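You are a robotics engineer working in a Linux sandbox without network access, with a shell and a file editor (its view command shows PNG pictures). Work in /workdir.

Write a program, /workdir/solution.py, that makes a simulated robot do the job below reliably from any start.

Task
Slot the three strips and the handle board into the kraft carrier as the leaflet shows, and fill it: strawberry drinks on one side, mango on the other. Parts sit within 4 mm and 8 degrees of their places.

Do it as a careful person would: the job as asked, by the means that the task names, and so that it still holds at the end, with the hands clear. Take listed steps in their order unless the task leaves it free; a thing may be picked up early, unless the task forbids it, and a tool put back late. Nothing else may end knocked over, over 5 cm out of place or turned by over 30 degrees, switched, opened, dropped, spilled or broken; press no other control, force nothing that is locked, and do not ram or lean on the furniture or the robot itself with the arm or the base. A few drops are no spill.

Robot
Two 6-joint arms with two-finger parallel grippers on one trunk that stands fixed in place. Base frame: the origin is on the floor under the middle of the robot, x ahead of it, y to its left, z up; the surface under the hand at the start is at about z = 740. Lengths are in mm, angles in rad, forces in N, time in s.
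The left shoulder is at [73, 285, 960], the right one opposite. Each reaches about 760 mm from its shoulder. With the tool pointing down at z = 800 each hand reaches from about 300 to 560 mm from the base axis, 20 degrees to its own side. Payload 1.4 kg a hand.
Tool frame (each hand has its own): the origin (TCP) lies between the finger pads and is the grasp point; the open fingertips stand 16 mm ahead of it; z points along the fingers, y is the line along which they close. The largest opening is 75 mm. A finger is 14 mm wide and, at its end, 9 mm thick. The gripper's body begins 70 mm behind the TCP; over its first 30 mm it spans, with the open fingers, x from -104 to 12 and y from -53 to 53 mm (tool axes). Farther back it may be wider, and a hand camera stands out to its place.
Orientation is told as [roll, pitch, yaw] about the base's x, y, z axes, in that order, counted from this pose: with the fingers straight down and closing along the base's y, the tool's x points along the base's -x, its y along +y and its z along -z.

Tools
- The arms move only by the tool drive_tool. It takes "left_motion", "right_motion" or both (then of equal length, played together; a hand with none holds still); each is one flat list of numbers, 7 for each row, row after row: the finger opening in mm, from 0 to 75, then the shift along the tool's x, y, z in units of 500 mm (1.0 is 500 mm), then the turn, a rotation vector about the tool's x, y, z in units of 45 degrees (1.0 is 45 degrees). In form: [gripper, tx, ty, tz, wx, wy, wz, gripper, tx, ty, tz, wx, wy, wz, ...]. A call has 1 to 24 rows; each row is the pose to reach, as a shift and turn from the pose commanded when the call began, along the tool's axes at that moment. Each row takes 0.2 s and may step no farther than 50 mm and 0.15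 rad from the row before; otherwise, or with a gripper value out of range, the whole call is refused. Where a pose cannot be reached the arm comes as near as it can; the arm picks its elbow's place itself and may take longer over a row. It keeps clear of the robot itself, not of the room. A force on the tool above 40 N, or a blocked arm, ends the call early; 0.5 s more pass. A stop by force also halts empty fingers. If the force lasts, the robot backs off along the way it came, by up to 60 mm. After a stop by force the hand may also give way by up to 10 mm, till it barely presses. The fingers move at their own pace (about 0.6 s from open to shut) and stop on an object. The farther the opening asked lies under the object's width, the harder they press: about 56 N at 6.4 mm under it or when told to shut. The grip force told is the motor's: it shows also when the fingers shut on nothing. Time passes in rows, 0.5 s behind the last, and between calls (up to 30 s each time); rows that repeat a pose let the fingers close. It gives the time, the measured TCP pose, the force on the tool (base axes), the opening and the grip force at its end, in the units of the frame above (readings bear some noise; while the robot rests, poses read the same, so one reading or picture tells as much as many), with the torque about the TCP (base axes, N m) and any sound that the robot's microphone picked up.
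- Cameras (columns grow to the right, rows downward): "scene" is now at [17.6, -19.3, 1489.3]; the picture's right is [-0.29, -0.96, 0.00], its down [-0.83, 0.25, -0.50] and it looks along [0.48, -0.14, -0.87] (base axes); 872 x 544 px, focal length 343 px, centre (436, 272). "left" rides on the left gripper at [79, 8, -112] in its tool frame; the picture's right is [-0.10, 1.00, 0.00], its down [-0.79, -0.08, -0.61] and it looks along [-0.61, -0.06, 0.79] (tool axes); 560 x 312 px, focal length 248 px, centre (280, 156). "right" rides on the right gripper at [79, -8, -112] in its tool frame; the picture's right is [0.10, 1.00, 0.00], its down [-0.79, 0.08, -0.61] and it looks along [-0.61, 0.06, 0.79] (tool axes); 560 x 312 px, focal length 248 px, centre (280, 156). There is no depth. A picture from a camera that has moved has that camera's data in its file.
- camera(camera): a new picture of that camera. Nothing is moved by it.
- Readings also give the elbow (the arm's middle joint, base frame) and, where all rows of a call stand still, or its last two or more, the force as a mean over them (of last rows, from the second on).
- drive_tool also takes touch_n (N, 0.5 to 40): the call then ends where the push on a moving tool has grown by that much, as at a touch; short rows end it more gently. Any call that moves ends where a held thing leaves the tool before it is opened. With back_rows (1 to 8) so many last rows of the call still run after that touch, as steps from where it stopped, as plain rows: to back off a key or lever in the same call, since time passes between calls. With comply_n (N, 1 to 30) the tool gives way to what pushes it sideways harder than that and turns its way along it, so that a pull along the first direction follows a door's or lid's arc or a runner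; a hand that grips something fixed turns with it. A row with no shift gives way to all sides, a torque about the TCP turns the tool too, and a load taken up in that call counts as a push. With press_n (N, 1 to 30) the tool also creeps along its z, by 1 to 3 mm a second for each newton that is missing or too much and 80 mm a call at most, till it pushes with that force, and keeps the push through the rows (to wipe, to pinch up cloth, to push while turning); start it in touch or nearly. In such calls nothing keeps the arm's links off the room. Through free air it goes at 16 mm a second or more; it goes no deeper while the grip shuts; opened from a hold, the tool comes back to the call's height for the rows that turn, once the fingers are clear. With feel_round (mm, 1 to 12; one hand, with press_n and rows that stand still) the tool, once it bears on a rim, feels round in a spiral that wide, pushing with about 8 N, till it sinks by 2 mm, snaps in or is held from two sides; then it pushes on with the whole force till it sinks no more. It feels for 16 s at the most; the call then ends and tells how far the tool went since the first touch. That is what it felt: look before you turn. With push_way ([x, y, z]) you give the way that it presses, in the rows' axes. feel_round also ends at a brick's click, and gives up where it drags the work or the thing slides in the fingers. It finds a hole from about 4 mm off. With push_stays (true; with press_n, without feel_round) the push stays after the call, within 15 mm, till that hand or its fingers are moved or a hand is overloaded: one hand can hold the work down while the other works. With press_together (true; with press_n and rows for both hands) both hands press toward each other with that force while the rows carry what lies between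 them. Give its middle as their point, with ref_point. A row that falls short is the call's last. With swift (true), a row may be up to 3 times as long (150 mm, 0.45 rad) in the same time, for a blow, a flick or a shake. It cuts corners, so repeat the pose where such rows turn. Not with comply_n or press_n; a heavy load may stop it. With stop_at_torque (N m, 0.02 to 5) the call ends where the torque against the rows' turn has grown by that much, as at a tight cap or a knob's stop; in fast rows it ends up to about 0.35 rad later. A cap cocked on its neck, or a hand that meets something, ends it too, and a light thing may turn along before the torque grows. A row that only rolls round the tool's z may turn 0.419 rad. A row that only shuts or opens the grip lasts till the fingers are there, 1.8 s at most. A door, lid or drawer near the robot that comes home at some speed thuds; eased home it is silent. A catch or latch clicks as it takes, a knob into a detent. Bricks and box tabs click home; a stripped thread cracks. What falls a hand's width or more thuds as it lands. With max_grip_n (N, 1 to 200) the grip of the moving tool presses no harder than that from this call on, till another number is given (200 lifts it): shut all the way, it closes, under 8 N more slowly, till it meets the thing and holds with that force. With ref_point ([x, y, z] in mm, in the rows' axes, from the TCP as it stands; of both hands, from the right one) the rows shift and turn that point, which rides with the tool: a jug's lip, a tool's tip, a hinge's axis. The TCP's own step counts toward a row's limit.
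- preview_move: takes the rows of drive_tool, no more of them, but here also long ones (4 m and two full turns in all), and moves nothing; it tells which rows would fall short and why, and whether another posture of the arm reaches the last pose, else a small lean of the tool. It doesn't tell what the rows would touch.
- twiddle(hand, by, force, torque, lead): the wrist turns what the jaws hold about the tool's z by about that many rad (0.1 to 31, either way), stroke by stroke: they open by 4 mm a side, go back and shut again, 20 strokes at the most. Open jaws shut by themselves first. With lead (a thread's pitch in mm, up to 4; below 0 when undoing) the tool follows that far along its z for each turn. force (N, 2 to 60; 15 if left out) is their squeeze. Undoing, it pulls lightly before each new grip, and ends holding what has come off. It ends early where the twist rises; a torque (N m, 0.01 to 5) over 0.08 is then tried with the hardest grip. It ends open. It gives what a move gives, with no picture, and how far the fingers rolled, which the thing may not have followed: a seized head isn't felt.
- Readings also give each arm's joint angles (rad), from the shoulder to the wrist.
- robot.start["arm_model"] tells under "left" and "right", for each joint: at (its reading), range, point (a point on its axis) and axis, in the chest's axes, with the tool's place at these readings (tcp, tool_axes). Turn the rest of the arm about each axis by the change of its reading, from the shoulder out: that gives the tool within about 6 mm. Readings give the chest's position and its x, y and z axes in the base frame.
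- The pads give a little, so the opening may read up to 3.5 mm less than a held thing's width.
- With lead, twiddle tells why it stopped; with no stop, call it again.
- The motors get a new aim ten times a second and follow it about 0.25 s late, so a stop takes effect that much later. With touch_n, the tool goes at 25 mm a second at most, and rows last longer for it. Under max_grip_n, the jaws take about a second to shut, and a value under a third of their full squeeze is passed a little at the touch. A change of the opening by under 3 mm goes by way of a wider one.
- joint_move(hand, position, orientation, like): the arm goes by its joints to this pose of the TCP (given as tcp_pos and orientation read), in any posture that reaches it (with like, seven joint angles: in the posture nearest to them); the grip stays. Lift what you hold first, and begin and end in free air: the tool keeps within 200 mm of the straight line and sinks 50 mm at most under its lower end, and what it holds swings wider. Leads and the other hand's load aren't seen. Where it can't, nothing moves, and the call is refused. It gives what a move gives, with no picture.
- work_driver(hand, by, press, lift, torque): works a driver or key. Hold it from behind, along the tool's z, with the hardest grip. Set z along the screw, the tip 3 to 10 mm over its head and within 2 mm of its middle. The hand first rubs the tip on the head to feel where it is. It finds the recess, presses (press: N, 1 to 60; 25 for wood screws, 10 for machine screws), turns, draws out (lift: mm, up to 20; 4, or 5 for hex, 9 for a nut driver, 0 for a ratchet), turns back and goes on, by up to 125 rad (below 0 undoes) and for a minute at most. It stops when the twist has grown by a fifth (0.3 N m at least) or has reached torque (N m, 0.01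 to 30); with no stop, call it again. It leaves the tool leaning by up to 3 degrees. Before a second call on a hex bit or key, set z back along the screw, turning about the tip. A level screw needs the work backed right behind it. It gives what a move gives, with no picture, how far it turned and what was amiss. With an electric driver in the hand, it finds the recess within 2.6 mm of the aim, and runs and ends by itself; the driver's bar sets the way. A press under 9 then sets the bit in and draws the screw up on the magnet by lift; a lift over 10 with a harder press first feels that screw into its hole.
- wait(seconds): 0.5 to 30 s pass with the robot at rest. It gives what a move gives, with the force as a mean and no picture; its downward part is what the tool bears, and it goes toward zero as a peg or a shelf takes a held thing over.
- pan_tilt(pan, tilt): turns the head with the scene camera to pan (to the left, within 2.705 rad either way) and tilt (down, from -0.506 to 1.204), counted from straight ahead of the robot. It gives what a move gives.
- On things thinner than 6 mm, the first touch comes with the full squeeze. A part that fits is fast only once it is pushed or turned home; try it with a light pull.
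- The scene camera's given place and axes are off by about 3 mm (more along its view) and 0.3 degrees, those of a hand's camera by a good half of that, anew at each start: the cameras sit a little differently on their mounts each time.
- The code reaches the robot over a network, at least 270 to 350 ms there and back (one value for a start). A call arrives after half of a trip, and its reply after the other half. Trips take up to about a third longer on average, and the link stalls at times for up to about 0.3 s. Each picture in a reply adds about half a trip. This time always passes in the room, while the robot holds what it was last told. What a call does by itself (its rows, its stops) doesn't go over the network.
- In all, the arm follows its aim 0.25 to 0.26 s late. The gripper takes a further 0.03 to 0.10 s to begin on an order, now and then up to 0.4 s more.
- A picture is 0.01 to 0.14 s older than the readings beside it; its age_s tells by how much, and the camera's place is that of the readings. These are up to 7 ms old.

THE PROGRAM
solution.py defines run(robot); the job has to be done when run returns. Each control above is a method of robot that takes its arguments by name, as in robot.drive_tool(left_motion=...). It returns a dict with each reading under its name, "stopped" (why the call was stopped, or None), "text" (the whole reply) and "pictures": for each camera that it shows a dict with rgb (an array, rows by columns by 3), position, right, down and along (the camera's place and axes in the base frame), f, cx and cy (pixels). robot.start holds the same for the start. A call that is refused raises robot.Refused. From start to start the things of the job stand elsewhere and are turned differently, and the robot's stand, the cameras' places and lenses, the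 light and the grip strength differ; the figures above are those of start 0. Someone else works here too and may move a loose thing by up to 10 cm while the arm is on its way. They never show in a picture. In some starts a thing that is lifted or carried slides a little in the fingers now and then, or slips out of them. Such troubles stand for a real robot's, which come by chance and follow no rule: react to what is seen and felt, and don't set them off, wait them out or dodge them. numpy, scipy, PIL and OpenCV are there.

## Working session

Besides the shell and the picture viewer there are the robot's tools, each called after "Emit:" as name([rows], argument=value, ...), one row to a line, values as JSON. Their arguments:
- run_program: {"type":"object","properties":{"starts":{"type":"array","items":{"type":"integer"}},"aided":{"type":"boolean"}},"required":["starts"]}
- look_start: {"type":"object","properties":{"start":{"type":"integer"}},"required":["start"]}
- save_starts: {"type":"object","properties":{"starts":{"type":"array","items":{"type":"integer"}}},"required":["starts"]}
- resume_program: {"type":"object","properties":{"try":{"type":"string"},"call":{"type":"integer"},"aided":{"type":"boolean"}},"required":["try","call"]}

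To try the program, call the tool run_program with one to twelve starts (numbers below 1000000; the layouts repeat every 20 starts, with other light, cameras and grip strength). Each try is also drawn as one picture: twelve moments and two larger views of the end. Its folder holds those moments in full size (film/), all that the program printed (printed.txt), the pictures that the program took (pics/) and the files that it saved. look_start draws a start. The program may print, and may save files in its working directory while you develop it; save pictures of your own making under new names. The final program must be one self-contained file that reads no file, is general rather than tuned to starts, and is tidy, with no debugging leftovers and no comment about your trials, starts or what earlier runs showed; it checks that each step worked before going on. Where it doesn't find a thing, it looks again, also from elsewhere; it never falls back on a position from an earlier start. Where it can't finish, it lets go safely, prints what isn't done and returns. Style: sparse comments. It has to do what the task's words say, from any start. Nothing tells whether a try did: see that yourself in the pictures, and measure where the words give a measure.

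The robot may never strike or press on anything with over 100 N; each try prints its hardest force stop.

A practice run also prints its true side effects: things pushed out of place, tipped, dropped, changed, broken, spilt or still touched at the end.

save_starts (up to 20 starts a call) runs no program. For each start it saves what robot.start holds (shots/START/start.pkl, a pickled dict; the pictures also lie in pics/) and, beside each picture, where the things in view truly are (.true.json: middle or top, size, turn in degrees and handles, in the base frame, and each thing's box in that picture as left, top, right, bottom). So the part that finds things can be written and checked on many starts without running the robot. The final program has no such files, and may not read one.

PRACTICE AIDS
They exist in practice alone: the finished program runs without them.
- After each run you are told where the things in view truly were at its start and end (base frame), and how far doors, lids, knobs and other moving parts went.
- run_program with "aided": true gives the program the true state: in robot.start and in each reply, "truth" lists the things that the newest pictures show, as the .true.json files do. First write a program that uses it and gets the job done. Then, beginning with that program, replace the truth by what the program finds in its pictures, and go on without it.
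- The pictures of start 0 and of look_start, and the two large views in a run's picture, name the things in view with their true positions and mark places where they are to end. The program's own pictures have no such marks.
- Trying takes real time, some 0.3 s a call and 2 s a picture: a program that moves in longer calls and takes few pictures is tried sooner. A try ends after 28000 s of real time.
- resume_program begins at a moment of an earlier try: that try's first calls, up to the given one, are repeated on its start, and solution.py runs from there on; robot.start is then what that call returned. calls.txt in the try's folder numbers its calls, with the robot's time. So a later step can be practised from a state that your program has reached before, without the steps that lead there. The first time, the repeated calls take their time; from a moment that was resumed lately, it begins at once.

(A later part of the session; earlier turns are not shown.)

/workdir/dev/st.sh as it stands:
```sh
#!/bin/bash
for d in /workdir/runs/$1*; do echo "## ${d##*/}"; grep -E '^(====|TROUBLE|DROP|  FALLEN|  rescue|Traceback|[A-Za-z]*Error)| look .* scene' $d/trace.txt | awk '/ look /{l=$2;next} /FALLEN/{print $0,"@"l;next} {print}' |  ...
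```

```bash
cd /workdir; dev/st.sh 058_start232 | cut -c1-200; dev/st.sh 058_start254 | head -60 | cut -c1-200
```

```text
## 058_start232
PICK strip0 l; INSERT strip0 l; PICK strip1 l; INSERT strip1 l; PICK strip2 l; INSERT strip2 l; PICK board l; INSERT board l; PICK s2 r; INSERT s2 r; LOW 11
DROP (('travel'), 0.6635014455096165) 19 29
TROUBLE a part slipped out of the fingers
AT [ 221. -150.7 77.8] inland [30.]
 FALLEN BOTTLE strawberry 1 [ 300.3 -253.5 759.2] axis [ 0.5 -0.9 -0. ] 0.94/48 truth off 3 cpu 4 @52
 FALLEN BOTTLE strawberry 2 [ 299.8 -253.9 760.1] axis [ 0.5 -0.9 -0. ] 0.83/84 truth off 2 cpu 6 @52
 FALLEN BOTTLE strawberry 1 [ 220.3 -291.4 760.3] axis [-0.7 -0.7 -0. ] 0.91/42 truth off 2 cpu 3 @52
 FALLEN BOTTLE strawberry 2 [ 220.7 -292. 759.6] axis [-0.7 -0.7 -0. ] 0.77/81 truth off 1 cpu 7 @52
PICK s3 r; INSERT s3 r; LOW 14
PICK s0 r; TROUBLE a part slipped out of the fingers
AT [ 246.9 -354.3 21.4] inland [52.]
PICK s0 r; INSERT s0 r; LOW 27
DROP (('travel'), 0.9286167459338283) 60 65
TROUBLE a part slipped out of the fingers
AT [219.4 -24.2 76.9] inland [30.]
 FALLEN BOTTLE strawberry 1 [239.8 -35.3 814.6] axis [ 0. -0.8 0.6] 0.87/66 truth off 3 cpu 4 @68
 FALLEN BOTTLE strawberry 2 [239.4 -34.9 816.2] axis [ 0. -0.8 0.6] 0.84/80 truth off 4 cpu 9 @68
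 rescue 3.5 left [ 0.2 2.3 51.9]
PICK s0 l; ASIDE s0 left
PICK s0 r; INSERT s0 r; LOW 11
TROUBLE a thing is not where it was
AT [216.7 -22.8 77.4] inland [25.]
INSERT s0 r; TROUBLE a thing is not where it was
AT [236. -20.5 63.1] inland [45.]
INSERT s0 r; TROUBLE a thing is not where it was
AT [237.2 -19.7 63.4] inland [45.]
ASIDE s0 right
PICK s0 r; TROUBLE a part slipped out of the fingers
AT [ 408.3 -382. 21.7] inland [215.]
PICK s0 r; INSERT s0 r; LOW 33
TROUBLE a part slipped out of the fingers
AT [ 464. -304.4 23.2] inland [271.]
PICK s0 r; INSERT s0 r; LOW 31
TROUBLE a thing is not where it was
AT [235.6 -20.9 5.5] inland [45.]
INSERT s0 r;  rescue -93.0 left [ 1.6 8.1 89.3]
 rescue -4.7 right [ 0.1 4.2 32.6]
PICK s2 r; ASIDE s2 right
 rescue -93.1 left [ 1.3 6.7 89.8]
 rescue -2.0 right [ 0.3 7.6 39.4]
PICK s2 r; ASIDE s2 right
 rescue -10.6 right [ 4.2 6.9 49.4]
PICK s1 r; ASIDE s1 right
 rescue -0.4 right [ 2.5 4.1 38. ]
PICK s1 r; ASIDE s1 right
 rescue -1.5 right [ 3.6 5.9 40. ]
PICK s1 r; ASIDE s1 right
DROP (('travel'), 0.5719147217722415) 26 46
TROUBLE a part slipped out of the fingers
AT [ 285.2 -413.5 70.8] inland [91.]
 FALLEN BOTTLE strawberry 1 [ 218.5 -364.4 758.6] axis [-0.9 -0.5 -0.1] 0.78/44 truth off 2 cpu 1 @138
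 FALLEN BOTTLE strawberry 2 [ 217.8 -364.9 756.8] axis [-0.9 -0.4 -0. ] 0.77/81 truth off 3 cpu 2 @138
 rescue -4.0 right [ 1. 8. 39.8]
PICK s1 r; ASIDE s1 right
 rescue -2.2 right [ 0.3 3. 42.4]
PICK s1 r; ASIDE s1 right
 rescue -4.0 right [ 0.5 3.2 44.9]
PICK s1 r; ASIDE s1 right
 rescue -3.9 right [ 0.9 6.8 41. ]
PICK s1 r; ASIDE s1 right
 rescue -1.1 right [ 1.1 6.4 37.7]
PICK s1 r; ASIDE s1 right
 rescue -1.6 right [ 1.1 7.5 37.9]
PICK s1 r; ASIDE s1 right
 rescue -1.3 right [ 1.2 6.5 40.3]
PICK s1 r; ASIDE s1 right
 rescue -1.9 right [ 0.7 5.2 44.6]
PICK s1 r; ASIDE s1 right
 rescue -1.6 right [ 0.4 4.7 41.5]
PICK s1 r; ASIDE s1 right
 rescue -1.3 right [ 0.5 6.3 35.2]
PICK s1 r; ASIDE s1 right

## 058_start254
PICK strip0 l; INSERT strip0 l; PICK strip1 l; INSERT strip1 l; PICK strip2 r; INSERT strip2 r; PICK board l; TROUBLE a thing is not where it was
PICK board l; INSERT board l; PICK s3 r; INSERT s3 r; LOW 32
DROP (('travel'), 0.7111197066633663) 58 82
TROUBLE a part slipped out of the fingers
AT [264. -40.3 75.3] inland [80.]
 FALLEN BOTTLE strawberry 1 [ 325.4 -107.1 822.1] axis [0. 0.9 0.3] 0.85/43 truth off 13 cpu 3 @67
 FALLEN BOTTLE strawberry 2 [ 327.9 -107.7 816.9] axis [0. 0.9 0.3] 0.90/77 truth off 10 cpu 8 @67
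 rescue -92.7 right [ 2.6 5.3 90.1]
PICK s0 r; INSERT s0 r; LOW 14
DROP (('travel'), 0.614081530703266) 22 36
TROUBLE a part slipped out of the fingers
AT [262.8 -36.7 78.3] inland [80.]
 FALLEN BOTTLE strawberry 1 [389.3 25.9 759.6] axis [ 0.2 1. -0. ] 0.96/42 truth off 8 cpu 3 @72
 FALLEN BOTTLE strawberry 2 [389.5 25.6 760.7] axis [ 0.2 1. -0. ] 0.88/71 truth off 9 cpu 9 @72
 FALLEN BOTTLE strawberry 1 [392.5 -46.5 768.6] axis [1. 0. 0.3] 0.92/36 truth off 9 cpu 3 @72
 FALLEN BOTTLE strawberry 2 [391.9 -46.6 770.9] axis [0.9 0. 0.3] 0.85/76 truth off 9 cpu 10 @72
 rescue 9.2 right [ 2.8 9.7 87.3]
PICK s3 r; INSERT s3 r; PICK s2 r; INSERT s2 r; LOW 8
DROP (('travel'), 0.8432116445864193) 17 21
TROUBLE a part slipped out of the fingers
AT [ 259.7 -166.3 77.1] inland [79.9]
 FALLEN BOTTLE strawberry 1 [ 277.4 -156.1 815.7] axis [0. 0.9 0.5] 0.89/69 truth off 10 cpu 3 @90
 FALLEN BOTTLE strawberry 2 [ 277.4 -156.6 815.9] axis [0. 0.9 0.5] 0.93/71 truth off 11 cpu 10 @90
 rescue -3.8 right [ 3.2 0.2 42.7]
PICK s2 r; ASIDE s2 right
TROUBLE a part has turned in the fingers
AT [ 325.1 -430.4 97.4] inland [145.]
TROUBLE the carrier, the rack or the stand is not to be seen
AT [ 498.4 -140. 166.5] inland [315.]
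 FALLEN BOTTLE mango 1 [ 395.1 -212.9 787.2] axis [-0. 0. 1.] 0.85/68 truth off 16 cpu 5 @100
 FALLEN BOTTLE mango 2 [ 419.7 -392.5 779.5] axis [ 0. -0. 1.] 0.83/37 truth off 16 cpu 6 @100
ASIDE s2 right
PICK s2 r; INSERT s2 r; LOW 25
 rescue 8.3 left [ 2.9 9.6 87.5]
PICK s0 l; TROUBLE the hand does not get to a part
 FALLEN BOTTLE mango 1 [ 216.7 -426. 757.7] axis [-1. -0.2 -0.1] 0.90/35 truth off 14 cpu 2 @116
 FALLEN BOTTLE mango 2 [ 214.6 -426.4 759.4] axis [-1. -0.2 -0. ] 0.88/77 truth off 16 cpu 3 @116
 rescue 0.3 left [ 3. 9.6 87.3]
PICK s0 l; TROUBLE the hand does not get to a part
 rescue -10.1 right [ 1.7 6.1 10. ]
PICK s0 r; ASIDE s0 right
 rescue -7.9 right [ 0.3 3. 15.7]
PICK s0 r; ASIDE s0 right
 rescue -7.8 right [ 0.5 3.7 11.3]
PICK s0 r; ASIDE s0 right
 rescue -7.0 right [-0.1 4.1 25. ]
PICK s0 r; ASIDE s0 right
 rescue -3.7 right [-0.9 5.1 31.4]
PICK s0 r; ASIDE s0 right
 rescue -0.8 right [-0.8 5.3 38. ]
PICK s0 r; ASIDE s0 right
 rescue -0.1 right [-0.7 4.4 45.6]
PICK s0 r; ASIDE s0 right
 rescue -0.3 right [-0.7 5.5 40.5]
PICK s0 r; ASIDE s0 right
 rescue 0.5 right [-0.8 4.5 42.9]
PICK s0 r; ASIDE s0 right
 rescue 6.1 right [-0.4 10. 87.4]
PICK s0 r; INSERT s0 r;  rescue -2.6 right [-0.2 3.4 42.1]
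```

View /workdir/runs/058_start254/film.png

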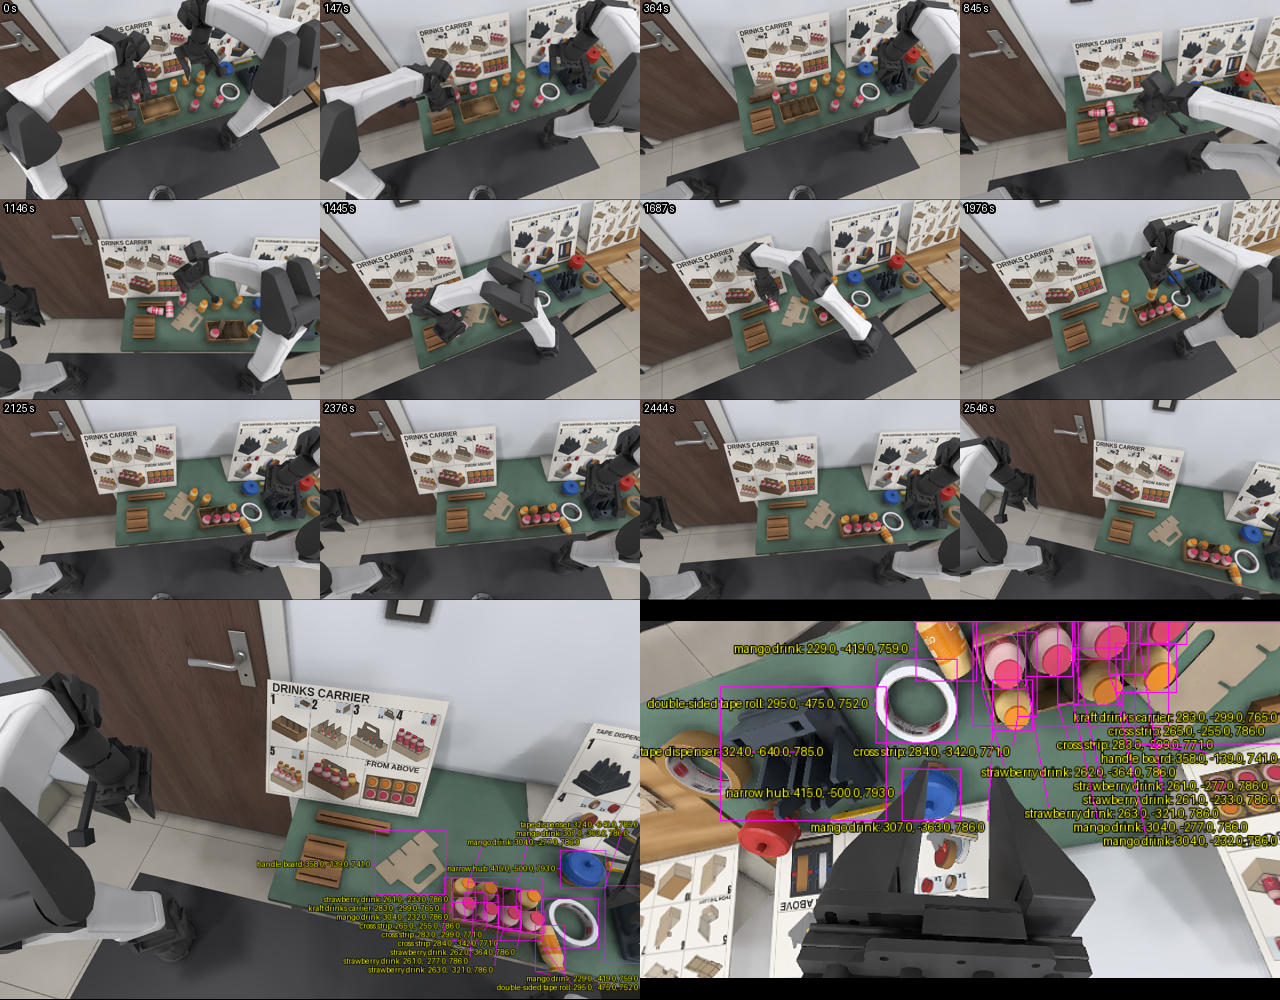

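```bash
cd /workdir && f() { grep -v "^     [sm][0-9] ok\|strip\|rack\|stand" | cut -c1-135; }; awk '/==== PICK s0 left/{f=1} f{print; n++} n>75{exit}' runs/058_start232/trace.txt | f | head -42; echo; awk '/==== PICK s2 right/{c++} c==2{print; n++} n>60{exit}' runs/058_start254/trace.txt | f | head -32; for d in runs/058*; do grep -A14 "==== AT" $d/trace.txt >/dev/null; dev/st.sh ${d#runs/} | awk '/^AT/{if(l)print l; l=$0;next} /FALLEN BOTTLE/&&l&&!/ 1 \[/{l=l" -> "$5" "$6" "$7" "$8;next} /PICK|INSERT/&&l{print l; l=""}' ; done | awk '{$1=$1};1' | cut -c1-110
```

```text
==== PICK s0 left span 38.4 at [ 0.2  2.3 51.9] z [-0.1  0.  -1. ] y [ 1.  -0.1 -0.1]
 travel left [245.2 -41.4 879. ] yaw -94 tilt 0 miss 2.6
 look 72 left call 245
     locate ok 0.65/492 [0.12 0.03 0.25 | -0.1 0.1 0.0]
     board ok 0.67/101 [0.03 0.18 0.18 | 0.0 -0.0 -0.1]
     carrier ok 0.68/370 0.68/371 [-0.11 -0.14 0.19 | -0.1 -0.1 0.0]
  slide left [241.5 -41.2 840.1] err [ 0.2 -0.6  0.5] 0.3° F [0.3, -0.3, 0.8] w 51.0
 look 73 left call 247
     board ok 0.64/101 [-0.16 0.09 0.04 | 0.0 0.0 0.0]
     carrier ok 0.69/345 0.69/345 [0.57 -0.07 -0.75 | -0.0 -0.0 0.1]
  slide left [239.8 -41.1 823.9] err [-1.   0.2  0. ] 0.3° F [-0.4, 1.7, 0.6] w 51.0
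  jaws left 0 -> 38.8
  slide left [241.2 -40.5 898.7] err [ 0.5 -0.4 -2.9] 0.2° F [0.2, 1.6, -1.7] w 38.8
 look 74 left call 251
CHECKPOINT 251 cpu 314
==== ASIDE s0 left
 look 75 scene call 252
 travel left [371.5 -10.6 840.8] yaw -22 tilt 52 miss 9.1
 look 76 left call 254
     locate ok 0.60/329 [0.90 -0.09 0.11 | 0.0 0.0 0.2]
  slide left [371.6 -10.6 798.9] err [-4.1  2.7 19.3] 2.1° F [-16.5, 7.2, 20.5] w 38.8
   !! 256 stopped in row 4 (left hand): the force on the tool passed its limit at 44 N (the readings are from after the stop); the comm
  slide left [371.6 -10.6 788.9] err [-5.7  6.3 24.6] 3.3° F [0.2, -0.1, 1.0] w 38.3
  slide left [365.9  -4.4 813.5] err [ 4.6 -6.4  6.5] 2.4° F [0.7, 0.5, 0.6] w 23.5
  jaws left 51.4 -> 51.8
  slide left [370.  -11.9 889.4] err [-0.2 -2.8  1.3] 1.6° F [0.3, 0.1, -0.6] w 51.8
CHECKPOINT 259 cpu 343
==== PICK s0 right span 24.8 at [-3.7 -2.2 90.2] z [-0.1  0.3 -0.9] y [-1.  -0.2  0. ]
 travel left [235. 410. 985.] yaw 23 tilt 6 miss 3.9
 travel right [373.4 -16.6 885.2] yaw 103 tilt 21 miss 1.7
 look 77 right call 263
     locate FAIL 0.32/471 [0.00 0.00 0.00 | 0.0 0.0 0.0]
  slide right [365.7  -9.9 846.2] err [0.6 1.4 1.3] 0.4° F [0.5, -0.4, 1.0] w 42.1
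 look 78 right call 265
  slide right [365.6  -9.9 830.3] err [-0.9 -0.4 -0.3] 0.3° F [0.7, -0.3, 0.2] w 42.1
  jaws right 0 -> 23.8
  slide right [365.2 -10.5 851.4] err [-0.4 -0.7 -2.3] 0.4° F [-0.2, -0.1, -2.1] w 23.8
 look 79 right call 269
CHECKPOINT 269 cpu 355
==== INSERT s0 right
==== LOW 11
 look 80 right call 271

==== PICK s2 right span 38.4 at [ 3.2  0.2 42.7] z [ 0.1  0.2 -1. ] y [-1.   0.1 -0.1]
 travel right [ 271.2 -157.   873.8] yaw 86 tilt 12 miss 1.6
 look 92 right call 309
     locate ok 0.73/459 [0.18 -0.17 -0.13 | 0.1 0.0 0.0]
     board ok 0.75/89 [0.11 0.31 0.01 | -0.1 0.0 -0.5]
     carrier ok 0.75/359 0.75/360 [-0.52 0.13 -0.49 | -0.0 0.0 0.2]
  slide right [ 275.5 -157.   834.8] err [-0.1  0.8  0.3] 0.3° F [0.6, -0.4, 1.3] w 51.1
 look 93 right call 311
     board ok 0.69/59 [0.06 -0.82 -0.35 | 0.0 0.0 -0.2]
     carrier ok 0.69/348 0.69/348 [-0.04 0.13 0.02 | 0.1 0.0 0.1]
  slide right [ 277.1 -157.2  818.9] err [ 0.5 -0.7  0.3] 0.4° F [0.7, 1.0, 0.3] w 51.1
  jaws right 0 -> 38.6
  slide right [ 275.5 -158.6  894.7] err [-0.7 -1.4 -2.5] 0.6° F [0.6, 0.8, -1.2] w 38.2
 look 94 right call 315
CHECKPOINT 315 cpu 399
==== ASIDE s2 right
 look 95 scene call 316
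 travel right [ 240.9 -397.2  812.3] yaw 86 tilt -17 miss 91.8
 look 96 right call 318
     locate FAIL 0.38/62 [0.00 0.00 -0.00 | 0.0 0.0 0.0]
     m0 FAIL 0.33/50 
     m1 none 0.19/7 
TROUBLE a part has turned in the fingers
CHECKPOINT 318 cpu 424
  jaws left 14.0 -> 13.9
==== AT [ 325.1 -430.4   97.4] inland [145.]
  jaws right 0.0 -> 38.1
  slide right [ 324.4 -389.9  917.6] err [-54.4  -3.  -41.1] 18.5° F [-0.3, 0.4, -2.0] w 38.1
  slide right [ 324.4 -389.9  917.6] err [-5.9 -2.4  0.5] 1.8° F [0.1, -0.6, -1.5] w 38.1
 travel right [ 307.1 -383.9  898.7] yaw 90 tilt -14 miss 1.9
 look 97 scene call 325
     carrier FAIL 0.37/204 
AT [397.5 -91.3 106.1] inland [115.]
AT [ 358. -112. 78.3] inland [68.] -> [ 408.9 -188.1 759.8]
AT [360.2 -32.7 80. ] inland [65.] -> [ 323.3 -206.1 759.7]
AT [441.2 17.1 80.9] inland [145.]
AT [361.9 -22.8 80.6] inland [170.]
AT [357.1 62.6 87.8] inland [155.]
AT [ 383.3 -146.2 78.3] inland [95.]
AT [ 436. -379.2 17.3] inland [136.]
AT [395.7 -38.8 78.1] inland [110.] -> [ 356.6 -112. 758.9] -> [ 492.8 -176.9 760.4]
AT [475.2 -64.4 75.3] inland [180.]
AT [497.6 20.6 87. ] inland [205.]
AT [265.5 -35.8 76. ] inland [80.]
AT [ 350.3 -255.7 2.7] inland [150.]
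AT [ 306.5 -159. 78.2] inland [105.] -> [ 366.7 -273.6 758.5]
AT [ 307. -159.9 77.9] inland [105.]
AT [368.4 -90.7 77.6] inland [170.]
AT [ 221. -150.7 77.8] inland [30.] -> [ 299.8 -253.9 760.1] -> [ 220.7 -292. 759.6]
AT [ 246.9 -354.3 21.4] inland [52.]
AT [219.4 -24.2 76.9] inland [30.] -> [239.4 -34.9 816.2] axis
AT [216.7 -22.8 77.4] inland [25.]
AT [236. -20.5 63.1] inland [45.]
AT [237.2 -19.7 63.4] inland [45.]
AT [ 408.3 -382. 21.7] inland [215.]
AT [ 464. -304.4 23.2] inland [271.]
AT [235.6 -20.9 5.5] inland [45.]
AT [ 285.2 -413.5 70.8] inland [91.] -> [ 217.8 -364.9 756.8]
AT [ 341.9 -141.4 3.8] inland [155.]
AT [333.5 -95.3 77.1] inland [150.]
AT [333.6 -93.4 76.9] inland [150.] -> [337.4 -7.5 759.8] axis
AT [414.2 243. 78.1] inland [100.]
AT [364.1 69.5 82.8] inland [120.]
AT [490.6 62.2 77.1] inland [241.]
AT [365.2 -36.6 77.7] inland [75.]
AT [264. -40.3 75.3] inland [80.] -> [ 327.9 -107.7 816.9]
AT [262.8 -36.7 78.3] inland [80.] -> [389.5 25.6 760.7] axis -> [391.9 -46.6 770.9] axis
AT [ 259.7 -166.3 77.1] inland [79.9] -> [ 277.4 -156.6 815.9]
AT [ 325.1 -430.4 97.4] inland [145.]
AT [ 498.4 -140. 166.5] inland [315.] -> [ 419.7 -392.5 779.5]
AT [361.3 -21.8 52.6] inland [175.] -> [397. -1.6 770.2] axis
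AT [ 294.8 -242. 3.6] inland [115.]
AT [ 294. -240.3 3.3] inland [115.]
AT [ 292. -239.2 4.7] inland [110.]
AT [ 310. -240.1 76. ] inland [130.]
AT [ 313. -284.3 76.1] inland [135.] -> [ 381.4 -289. 757.8]
```

```bash
cd /workdir && ls && wc -l src/*.py && cat mk.sh && cat dev/mk && cat dev/cfg.py
```

```text
__pycache__
dev
mk.sh
old
pics
runs
shots
solution.py
src
start0
tmp
   176 src/arm.py
    56 src/chain.py
   349 src/find.py
    63 src/geom.py
    31 src/head.py
   334 src/job.py
   325 src/plan.py
   245 src/scout.py
   202 src/shapes.py
   270 src/table.py
   255 src/vis.py
    84 src/world.py
  2390 total
#!/bin/bash
cd /workdir; cat src/{head,geom,chain,vis,shapes,world,arm,find,table,scout,plan,job}.py "$@" > solution.py; python -m py_compile solution.py
#!/bin/bash
cd /workdir; ./mk.sh dev/harness.py dev/drop.py dev/cfg.py dev/e9.py; date
DROP.update(p=.4,kinds='b',phases=('travel',),when=(.02,1.)); MOST=9
spy(Planner,'plan_low_way',lambda r,j,a,g: say('==== LOW',None if r is None else len(r)))
before(Job,'withdraw',lambda j,a: a.load and say('==== AT',a.load.T[:3,3]-Z*740,'inland',j.clutter.inland(a.load.T[None,:3,3])))
```

```bash
cd /workdir && cp old/final_candidate2.py solution.py && cp -r src old/src_m && cat src/job.py
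```

```text
STAGES = {STRIP: (50, 40, 32, 12, -2), BOARD: (58, 40, 30, 20, 10, -2), BOTTLE: (59, 48, 38, 20, -1)}


class Job(Planner):
    """The handling: every step is checked, and a Trouble leads to a new look at the whole table."""

    def pick(self, part, arm, grip):
        holder = part.parent
        if part.shape is BOTTLE:
            self.park(self.other(arm))
        arm.span = span(part.shape, grip)
        arm.grip = opening(arm.span)
        self.travel(arm, self.headroom(arm, part.T @ grip, 30, 55, backed))
        for height in (16, 0):
            view = self.arrive(arm) if height else self.look(arm)
            self.see(view, holder or part)
            if holder and part.shape is BOTTLE:
                self.see(view, part)
            self.take_in(view, [holder or part])
            goal = backed(part.T @ grip, height)
            if not arm.settle(goal, 2.5 if height else 1.3) or arm.miss(goal) > 6 + height / 4:
                self.snags.append(part.T @ grip)
                raise Trouble('the hand does not get to a part')
        if arm.span > 50:
            arm.slide(part.T @ grip @ pose(Z * 4), free=False)
        arm.jaws(0)
        if not (arm.holding() or arm.span == CARD < arm.width):
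            self.snags.append(part.T @ grip)
            part.known = False
            raise Trouble('the fingers missed a part')
        self.take(arm, part)
        low = part.shape is BOTTLE and not holder and not fallen(part)
        above = raised(arm.T, LEVELS[0]) if low else self.headroom(arm, arm.T, 25, 75)
        if arm.slide(above, 12):
            arm.settle(above, 6 if low else 14)
        self.check_load(arm)
        self.see_load(self.look(arm), part)

    def take(self, arm, part):
        """Notes that the part now rides in the fingers; a pinched card is squared up between their pads."""
        part.hand_to(arm)
        arm.load, arm.setbacks, L = part, 0, part.local
        if arm.span == CARD:
            R = turn(np.cross(L[:3, 1], Y * np.sign(L[1, 1]))) @ L[:3, :3]
            pinch = inverse(L)[:3, 3] * (1, 0, 1)
            part.local, skew = pose(-R @ pinch, R), 1 + 10 * np.linalg.norm(L[::2, 1]) ** 2
            part.loosen(spread_of(.4 * skew, 20, .4 * skew, 20, .6 * skew, 20, about=pose(pinch)))
            part.tie(arm, part.local, sigmas(99, .15, 99, .25, 99, .25))
        else:
            spin = 0 if part.shape is BOTTLE else 1.5
            part.loosen(spread_of(1, 1, .5, 1.5, 1.5, spin, about=pose(apply(inverse(L), Z * 8))))
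        arm.unsettle(.5)

    def watch(self, arm, part, seat):
        """Has the other hand look at the part and its seat from the side; returns that hand in a list, if it can."""
        other, rim = self.other(arm), np.c_[rectangle(100, 80), np.full(4, RIM)]
        points = np.vstack([apply(part.T, part.shape.lines[::5, 0]), apply(seat.holder.T, rim)])
        alike = [] if part.shape is BOTTLE else [(block_shape(178, 91, RIM), self.carrier.T)]
        worth = lambda view: self.sharpness(view, part, alike) + .5 * self.sharpness(view, seat.holder)
        arm.ahead = arm.chain.solve([self.aim(part, seat, height) for height in (0, 45)], arm.q)[0]
        placed = self.take_view(other, points, worth, (200, 380), stay=not self.troubles)
        arm.ahead = []
        if not placed:
            self.park(other)
            return []
        self.sight(part, seat, [self.arrive(other)])
        return [other]

    def unsure(self, part):
        """The doubt in where the part's foot is over the carrier."""
        J = part.against(self.carrier)[:2]
        return np.sqrt(np.linalg.eigvalsh(J @ self.belief.P @ J.T)[-1])

    def sight(self, part, seat, views):
        seen = [self.see(view, seat.holder) for view in views]
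        for view in views:
            self.see_load(view, part)
        return any(seen)

    def aim(self, part, seat, height, aside=0.0):
        return seat.holder.T @ pose((0, aside * np.sign(seat.T[1, 3]), height)) @ seat.T @ inverse(part.local)

    def off(self, part, seat):
        return unstep(inverse(seat.holder.T @ seat.T) @ part.T)

    def line_up(self, arm, part, seat, height, eyes):
        within = 1.3 if part.shape is BOTTLE else .9
        for _ in range(4):
            arm.settle(self.aim(part, seat, height), within, point=part.local[:3, 3], rise=.3)
            self.check_load(arm)
            if not self.sight(part, seat, [self.look(eye) for eye in eyes]):
                raise Trouble('no camera sees where the part is to go')
            d = self.off(part, seat)
            if np.abs(d[:2]).max() < 1.3 * within and np.abs(d[3:]).max() < .025 * within:
                break

    def lower(self, arm, part, seat, heights):
        """Lowers the part from stage to stage; returns whether nothing held it up."""
        for height in heights:
            for _ in range(2):
                ran = arm.slide(self.aim(part, seat, height), 5, free=False)
                self.check_load(arm)
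                if not ran:
                    return False
                if self.off(part, seat)[2] < max(height + 3, 1.8):
                    break
            else:
                return self.off(part, seat)[2] < 7
        return True

    def approach(self, arm, part, seat):
        """The pose over the seat to come to first, clear of what stands there: high for a card, low for a drink."""
        asides, lofty = ((10, 20, 30), -.1) if part.shape is BOTTLE else ((0,), .1)
        shifts = np.array([(STAGES[part.shape][0] + up, aside) for up in range(6, 60, 8) for aside in asides])
        poses = np.array([self.aim(part, seat, *shift) for shift in shifts])
        q, room = arm.solve(poses)
        value = np.minimum(self.clearance(arm, q)[:, 0], 14) + shifts @ (lofty, -.1) + 100 * np.minimum(room, .06)
        return poses[(value - 99 * (room < 0)).argmax()]

    def bring(self, arm, goal):
        """Takes the load to the goal; a drink fresh from the table goes low, if it is known where everything is."""
        part = arm.load
        low = part.shape is BOTTLE and part.T[2, 3] < TABLE + LEVELS[1] and all(other.known for other in self.parts)
        way = self.plan_low_way(arm, goal) if low and min(part.T[2, 2], (goal @ part.local)[2, 2]) > .98 else None
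        if way is None:
            self.travel(arm, goal)
        else:
            self.drive(arm, way)

    def jostle(self, holder):
        holder.loosen(NUDGED)
        for part in self.whole(holder)[1][1:]:
            part.loosen(spread_of(.1, .1, 0, .5, 0, 0))

    def insert(self, arm, part, seat):
        """Puts the part into its seat; returns the hands whose cameras watched."""
        hover, *stages = STAGES[part.shape]
        self.bring(arm, self.approach(arm, part, seat))
        blind = not self.sight(part, seat, [self.arrive(arm)])
        if blind:
            self.watch(arm, part, seat)
        arm.slide(self.aim(part, seat, hover + 6, 4), 15)
        self.check_load(arm)
        eyes = [arm]
        if blind or part.shape is not BOTTLE or self.unsure(part) > 1.2:
            eyes += self.watch(arm, part, seat)
        for _ in range(5):
            self.line_up(arm, part, seat, hover, eyes)
            done = self.lower(arm, part, seat, stages)
            self.jostle(seat.holder)
            if done:
                self.sight(part, seat, [self.look(eyes[-1])])
                if np.abs(self.off(part, seat)[:3]).max() < 8:
                    return eyes
            part.loosen(spread_of(.3, .1, .5, .2, 1, .2, about=inverse(part.local)))
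            arm.slide(raised(arm.T, hover - self.off(part, seat)[2]), 8, free=False)
            self.check_load(arm)
            self.sight(part, seat, [self.look(eye) for eye in eyes])
        raise Trouble('a part would not go in')

    def let_go(self, arm, wider):
        arm.slide(arm.T, free=False)
        arm.jaws(arm.span + wider)
        arm.load = None
        arm.unsettle(.5)

    def release(self, arm, part, seat, eyes):
        self.let_go(arm, 9.2 if part.shape is BOTTLE else 11.5)
        play = spread_of(.8, .8, .5, 1, 1, .01) if part.shape is BOTTLE else spread_of(.6, .25, 1, .7, .7, .3)
        part.put(raised(seat.T, FLOOR - seat.T[2, 3]), play, seat.holder)
        self.jostle(seat.holder)
        arm.slide(self.headroom(arm, arm.T, 30, 60), 12)
        view = self.look(eyes[-1])
        self.see(view, seat.holder)
        if self.measure(view, part, .42, spread_of(1, 1, 8, 2, 3, .01)) is False:
            part.known = False
            raise Trouble('a part is not in its place')

    def set_aside(self, arm):
        """Puts what the hand holds down on a bare spot, so that it can be taken with another grip."""
        part, T = arm.load, self.plan_rest(arm)
        if T is None:
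            raise Trouble('there is no spot to put a part down on')
        self.bring(arm, raised(T @ inverse(part.local), 50))
        view = self.arrive(arm)
        self.take_in(view)
        self.see_load(view, part)
        short = fall(T @ inverse(part.local), arm.span)
        for height in (8, -2):
            arm.slide(raised(T @ inverse(part.local), height + short), 8, free=height > 0)
            self.check_load(arm)
        self.let_go(arm, opening(arm.span) - arm.span)
        if fallen(part):
            part.put(raised(part.T, -short), anyhow(part, 2, 2))
        else:
            self.set_down(part, part.T)
            part.known = part.shape is BOTTLE
        arm.slide(self.headroom(arm, arm.T, 30, 70), 12)

    def hand_over(self, giver, T, grip):
        """Holds the card out at T, where the other hand takes it with that grip."""
        card, taker = giver.load, self.other(giver)
        self.park(taker)
        self.travel(giver, T @ inverse(card.local))
        taker.span, taker.grip = CARD, 22.0
        self.travel(taker, card.T @ grip @ pose(Z * -100))
        for distance in (55, 22, 0):
            self.check_load(giver)
            for arm in self.arms:
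                self.see_load(self.look(arm), card)
            goal = card.T @ grip @ pose(Z * -distance)
            if taker.miss(goal) > 80:
                raise Trouble('the hands do not get to each other')
            taker.settle(goal, 1.3 + distance / 20)
        if taker.miss(card.T @ grip) > 5:
            taker.slide(taker.T @ pose(Z * -50))
            raise Trouble('the hands do not get to each other')
        taker.jaws(0)
        if not taker.holding():
            raise Trouble('the fingers missed a part')
        self.take(taker, card)
        self.let_go(giver, 17)
        giver.slide(giver.T @ pose(Z * -70), 15)
        self.check_load(taker)
        self.see_load(self.look(taker), card)

    def deliver(self, arm):
        """Takes what the hand holds to its place or, where that grip won't do, a step nearer to it."""
        part = arm.load
        seat = arm.setbacks % 4 < 3 and self.plan_seat(arm) or arm.setbacks < 7 and self.plan_slot(arm)
        if seat:
            self.release(arm, part, seat, self.insert(arm, part, seat))
        elif part.shape is not BOTTLE and self.due(part) and arm.setbacks < 5 and (plan := self.plan_hand_over(arm)):
            self.hand_over(arm, *plan)
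        else:
            self.set_aside(arm)

    def advance(self):
        """Does the next step of the job; returns False when none is left."""
        if self.busy():
            self.deliver(self.busy())
        elif all(map(self.seated, self.parts)):
            return False
        elif plan := next(filter(None, self.choices()), None):
            self.pick(*plan)
        else:
            raise Trouble('the next part is not to be seen, or out of reach')
        return True

    def withdraw(self, arm):
        """Takes the hand straight up out of whatever it was doing."""
        arm.ahead = []
        arm.jaws(arm.grip)
        if arm.load and not arm.holding():
            arm.load.hand_to(None)
            arm.load.known, arm.load = False, None
        if not arm.load and arm.grip == 0:
            arm.jaws(min(arm.span + 12, 75))
        if arm.T[2, 3] < CLUTTER + 60:
            above = self.headroom(arm, arm.T, 10, np.clip(CLUTTER + 30 - arm.T[2, 3], 70, 130))
            if arm.slide(above, 12):
                arm.settle(above, 8)

    def take_stock(self):
        for arm in self.arms:
            self.withdraw(arm)
            if self.troubles % 3 == 2 and arm in self.calibrated:
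                arm.doubt(.2)
                self.calibrated.remove(arm)
        if self.troubles > 1:
            self.turn_head()
        view = self.survey()
        self.find_holders()
        for arm in self.arms[::-1]:
            if arm not in self.calibrated:
                self.calibrate(arm)
        for part in self.parts:
            if not part.known:
                self.find_part(part, view)
        if not self.busy():
            self.clutter = Clutter(view, self.standing())

    def work(self):
        """Goes through the job, taking stock of the table at first, after any trouble and at the end."""
        steps, most, fresh_look = 0, 0, True
        while self.troubles < 9 and steps < 30:
            try:
                if fresh_look:
                    self.take_stock()
                known = [part for part in self.parts if part.known]
                if self.advance():
                    fresh_look = not all(part.known for part in known)
                elif fresh_look:
                    return
                else:
                    fresh_look = True
            except (Trouble, self.robot.Refused, ValueError) as trouble:
                print('Looking again:', trouble)
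                self.troubles, fresh_look = self.troubles + 1, True
                for arm in self.arms:
                    arm.setbacks += 1
            steps, done = steps + 1, sum(map(self.seated, self.parts))
            if done > most:
                self.troubles, self.snags, steps, most = 0, [], 0, done

    def finish(self):
        """Leaves the hands empty and clear, and tells what is not done."""
        for arm in self.arms:
            try:
                self.withdraw(arm)
                if arm.load and (slot := self.plan_slot(arm)):
                    self.release(arm, arm.load, slot, self.insert(arm, arm.load, slot))
                elif arm.load:
                    self.set_aside(arm)
                self.park(arm)
            except (Trouble, self.robot.Refused):
                if arm.load:
                    arm.slide(raised(arm.T, TABLE - arm.T[2, 3]), 5, free=False, touch_n=10)
                    self.let_go(arm, 17)
                    self.withdraw(arm)
        names = {STRIP: 'strip', BOARD: 'handle board', BOTTLE: '{} drink'}
        undone = Counter(names[part.shape].format(self.colours[part]) for part in self.parts if not self.seated(part))
        listed = ', '.join(f'{count} x {name}' for name, count in undone.items())
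        print(f'Not in place: {listed}' if undone else 'The carrier is built and filled.')


def run(robot):
    job = Job(robot)
    try:
        job.work()
    finally:
        job.finish()
```

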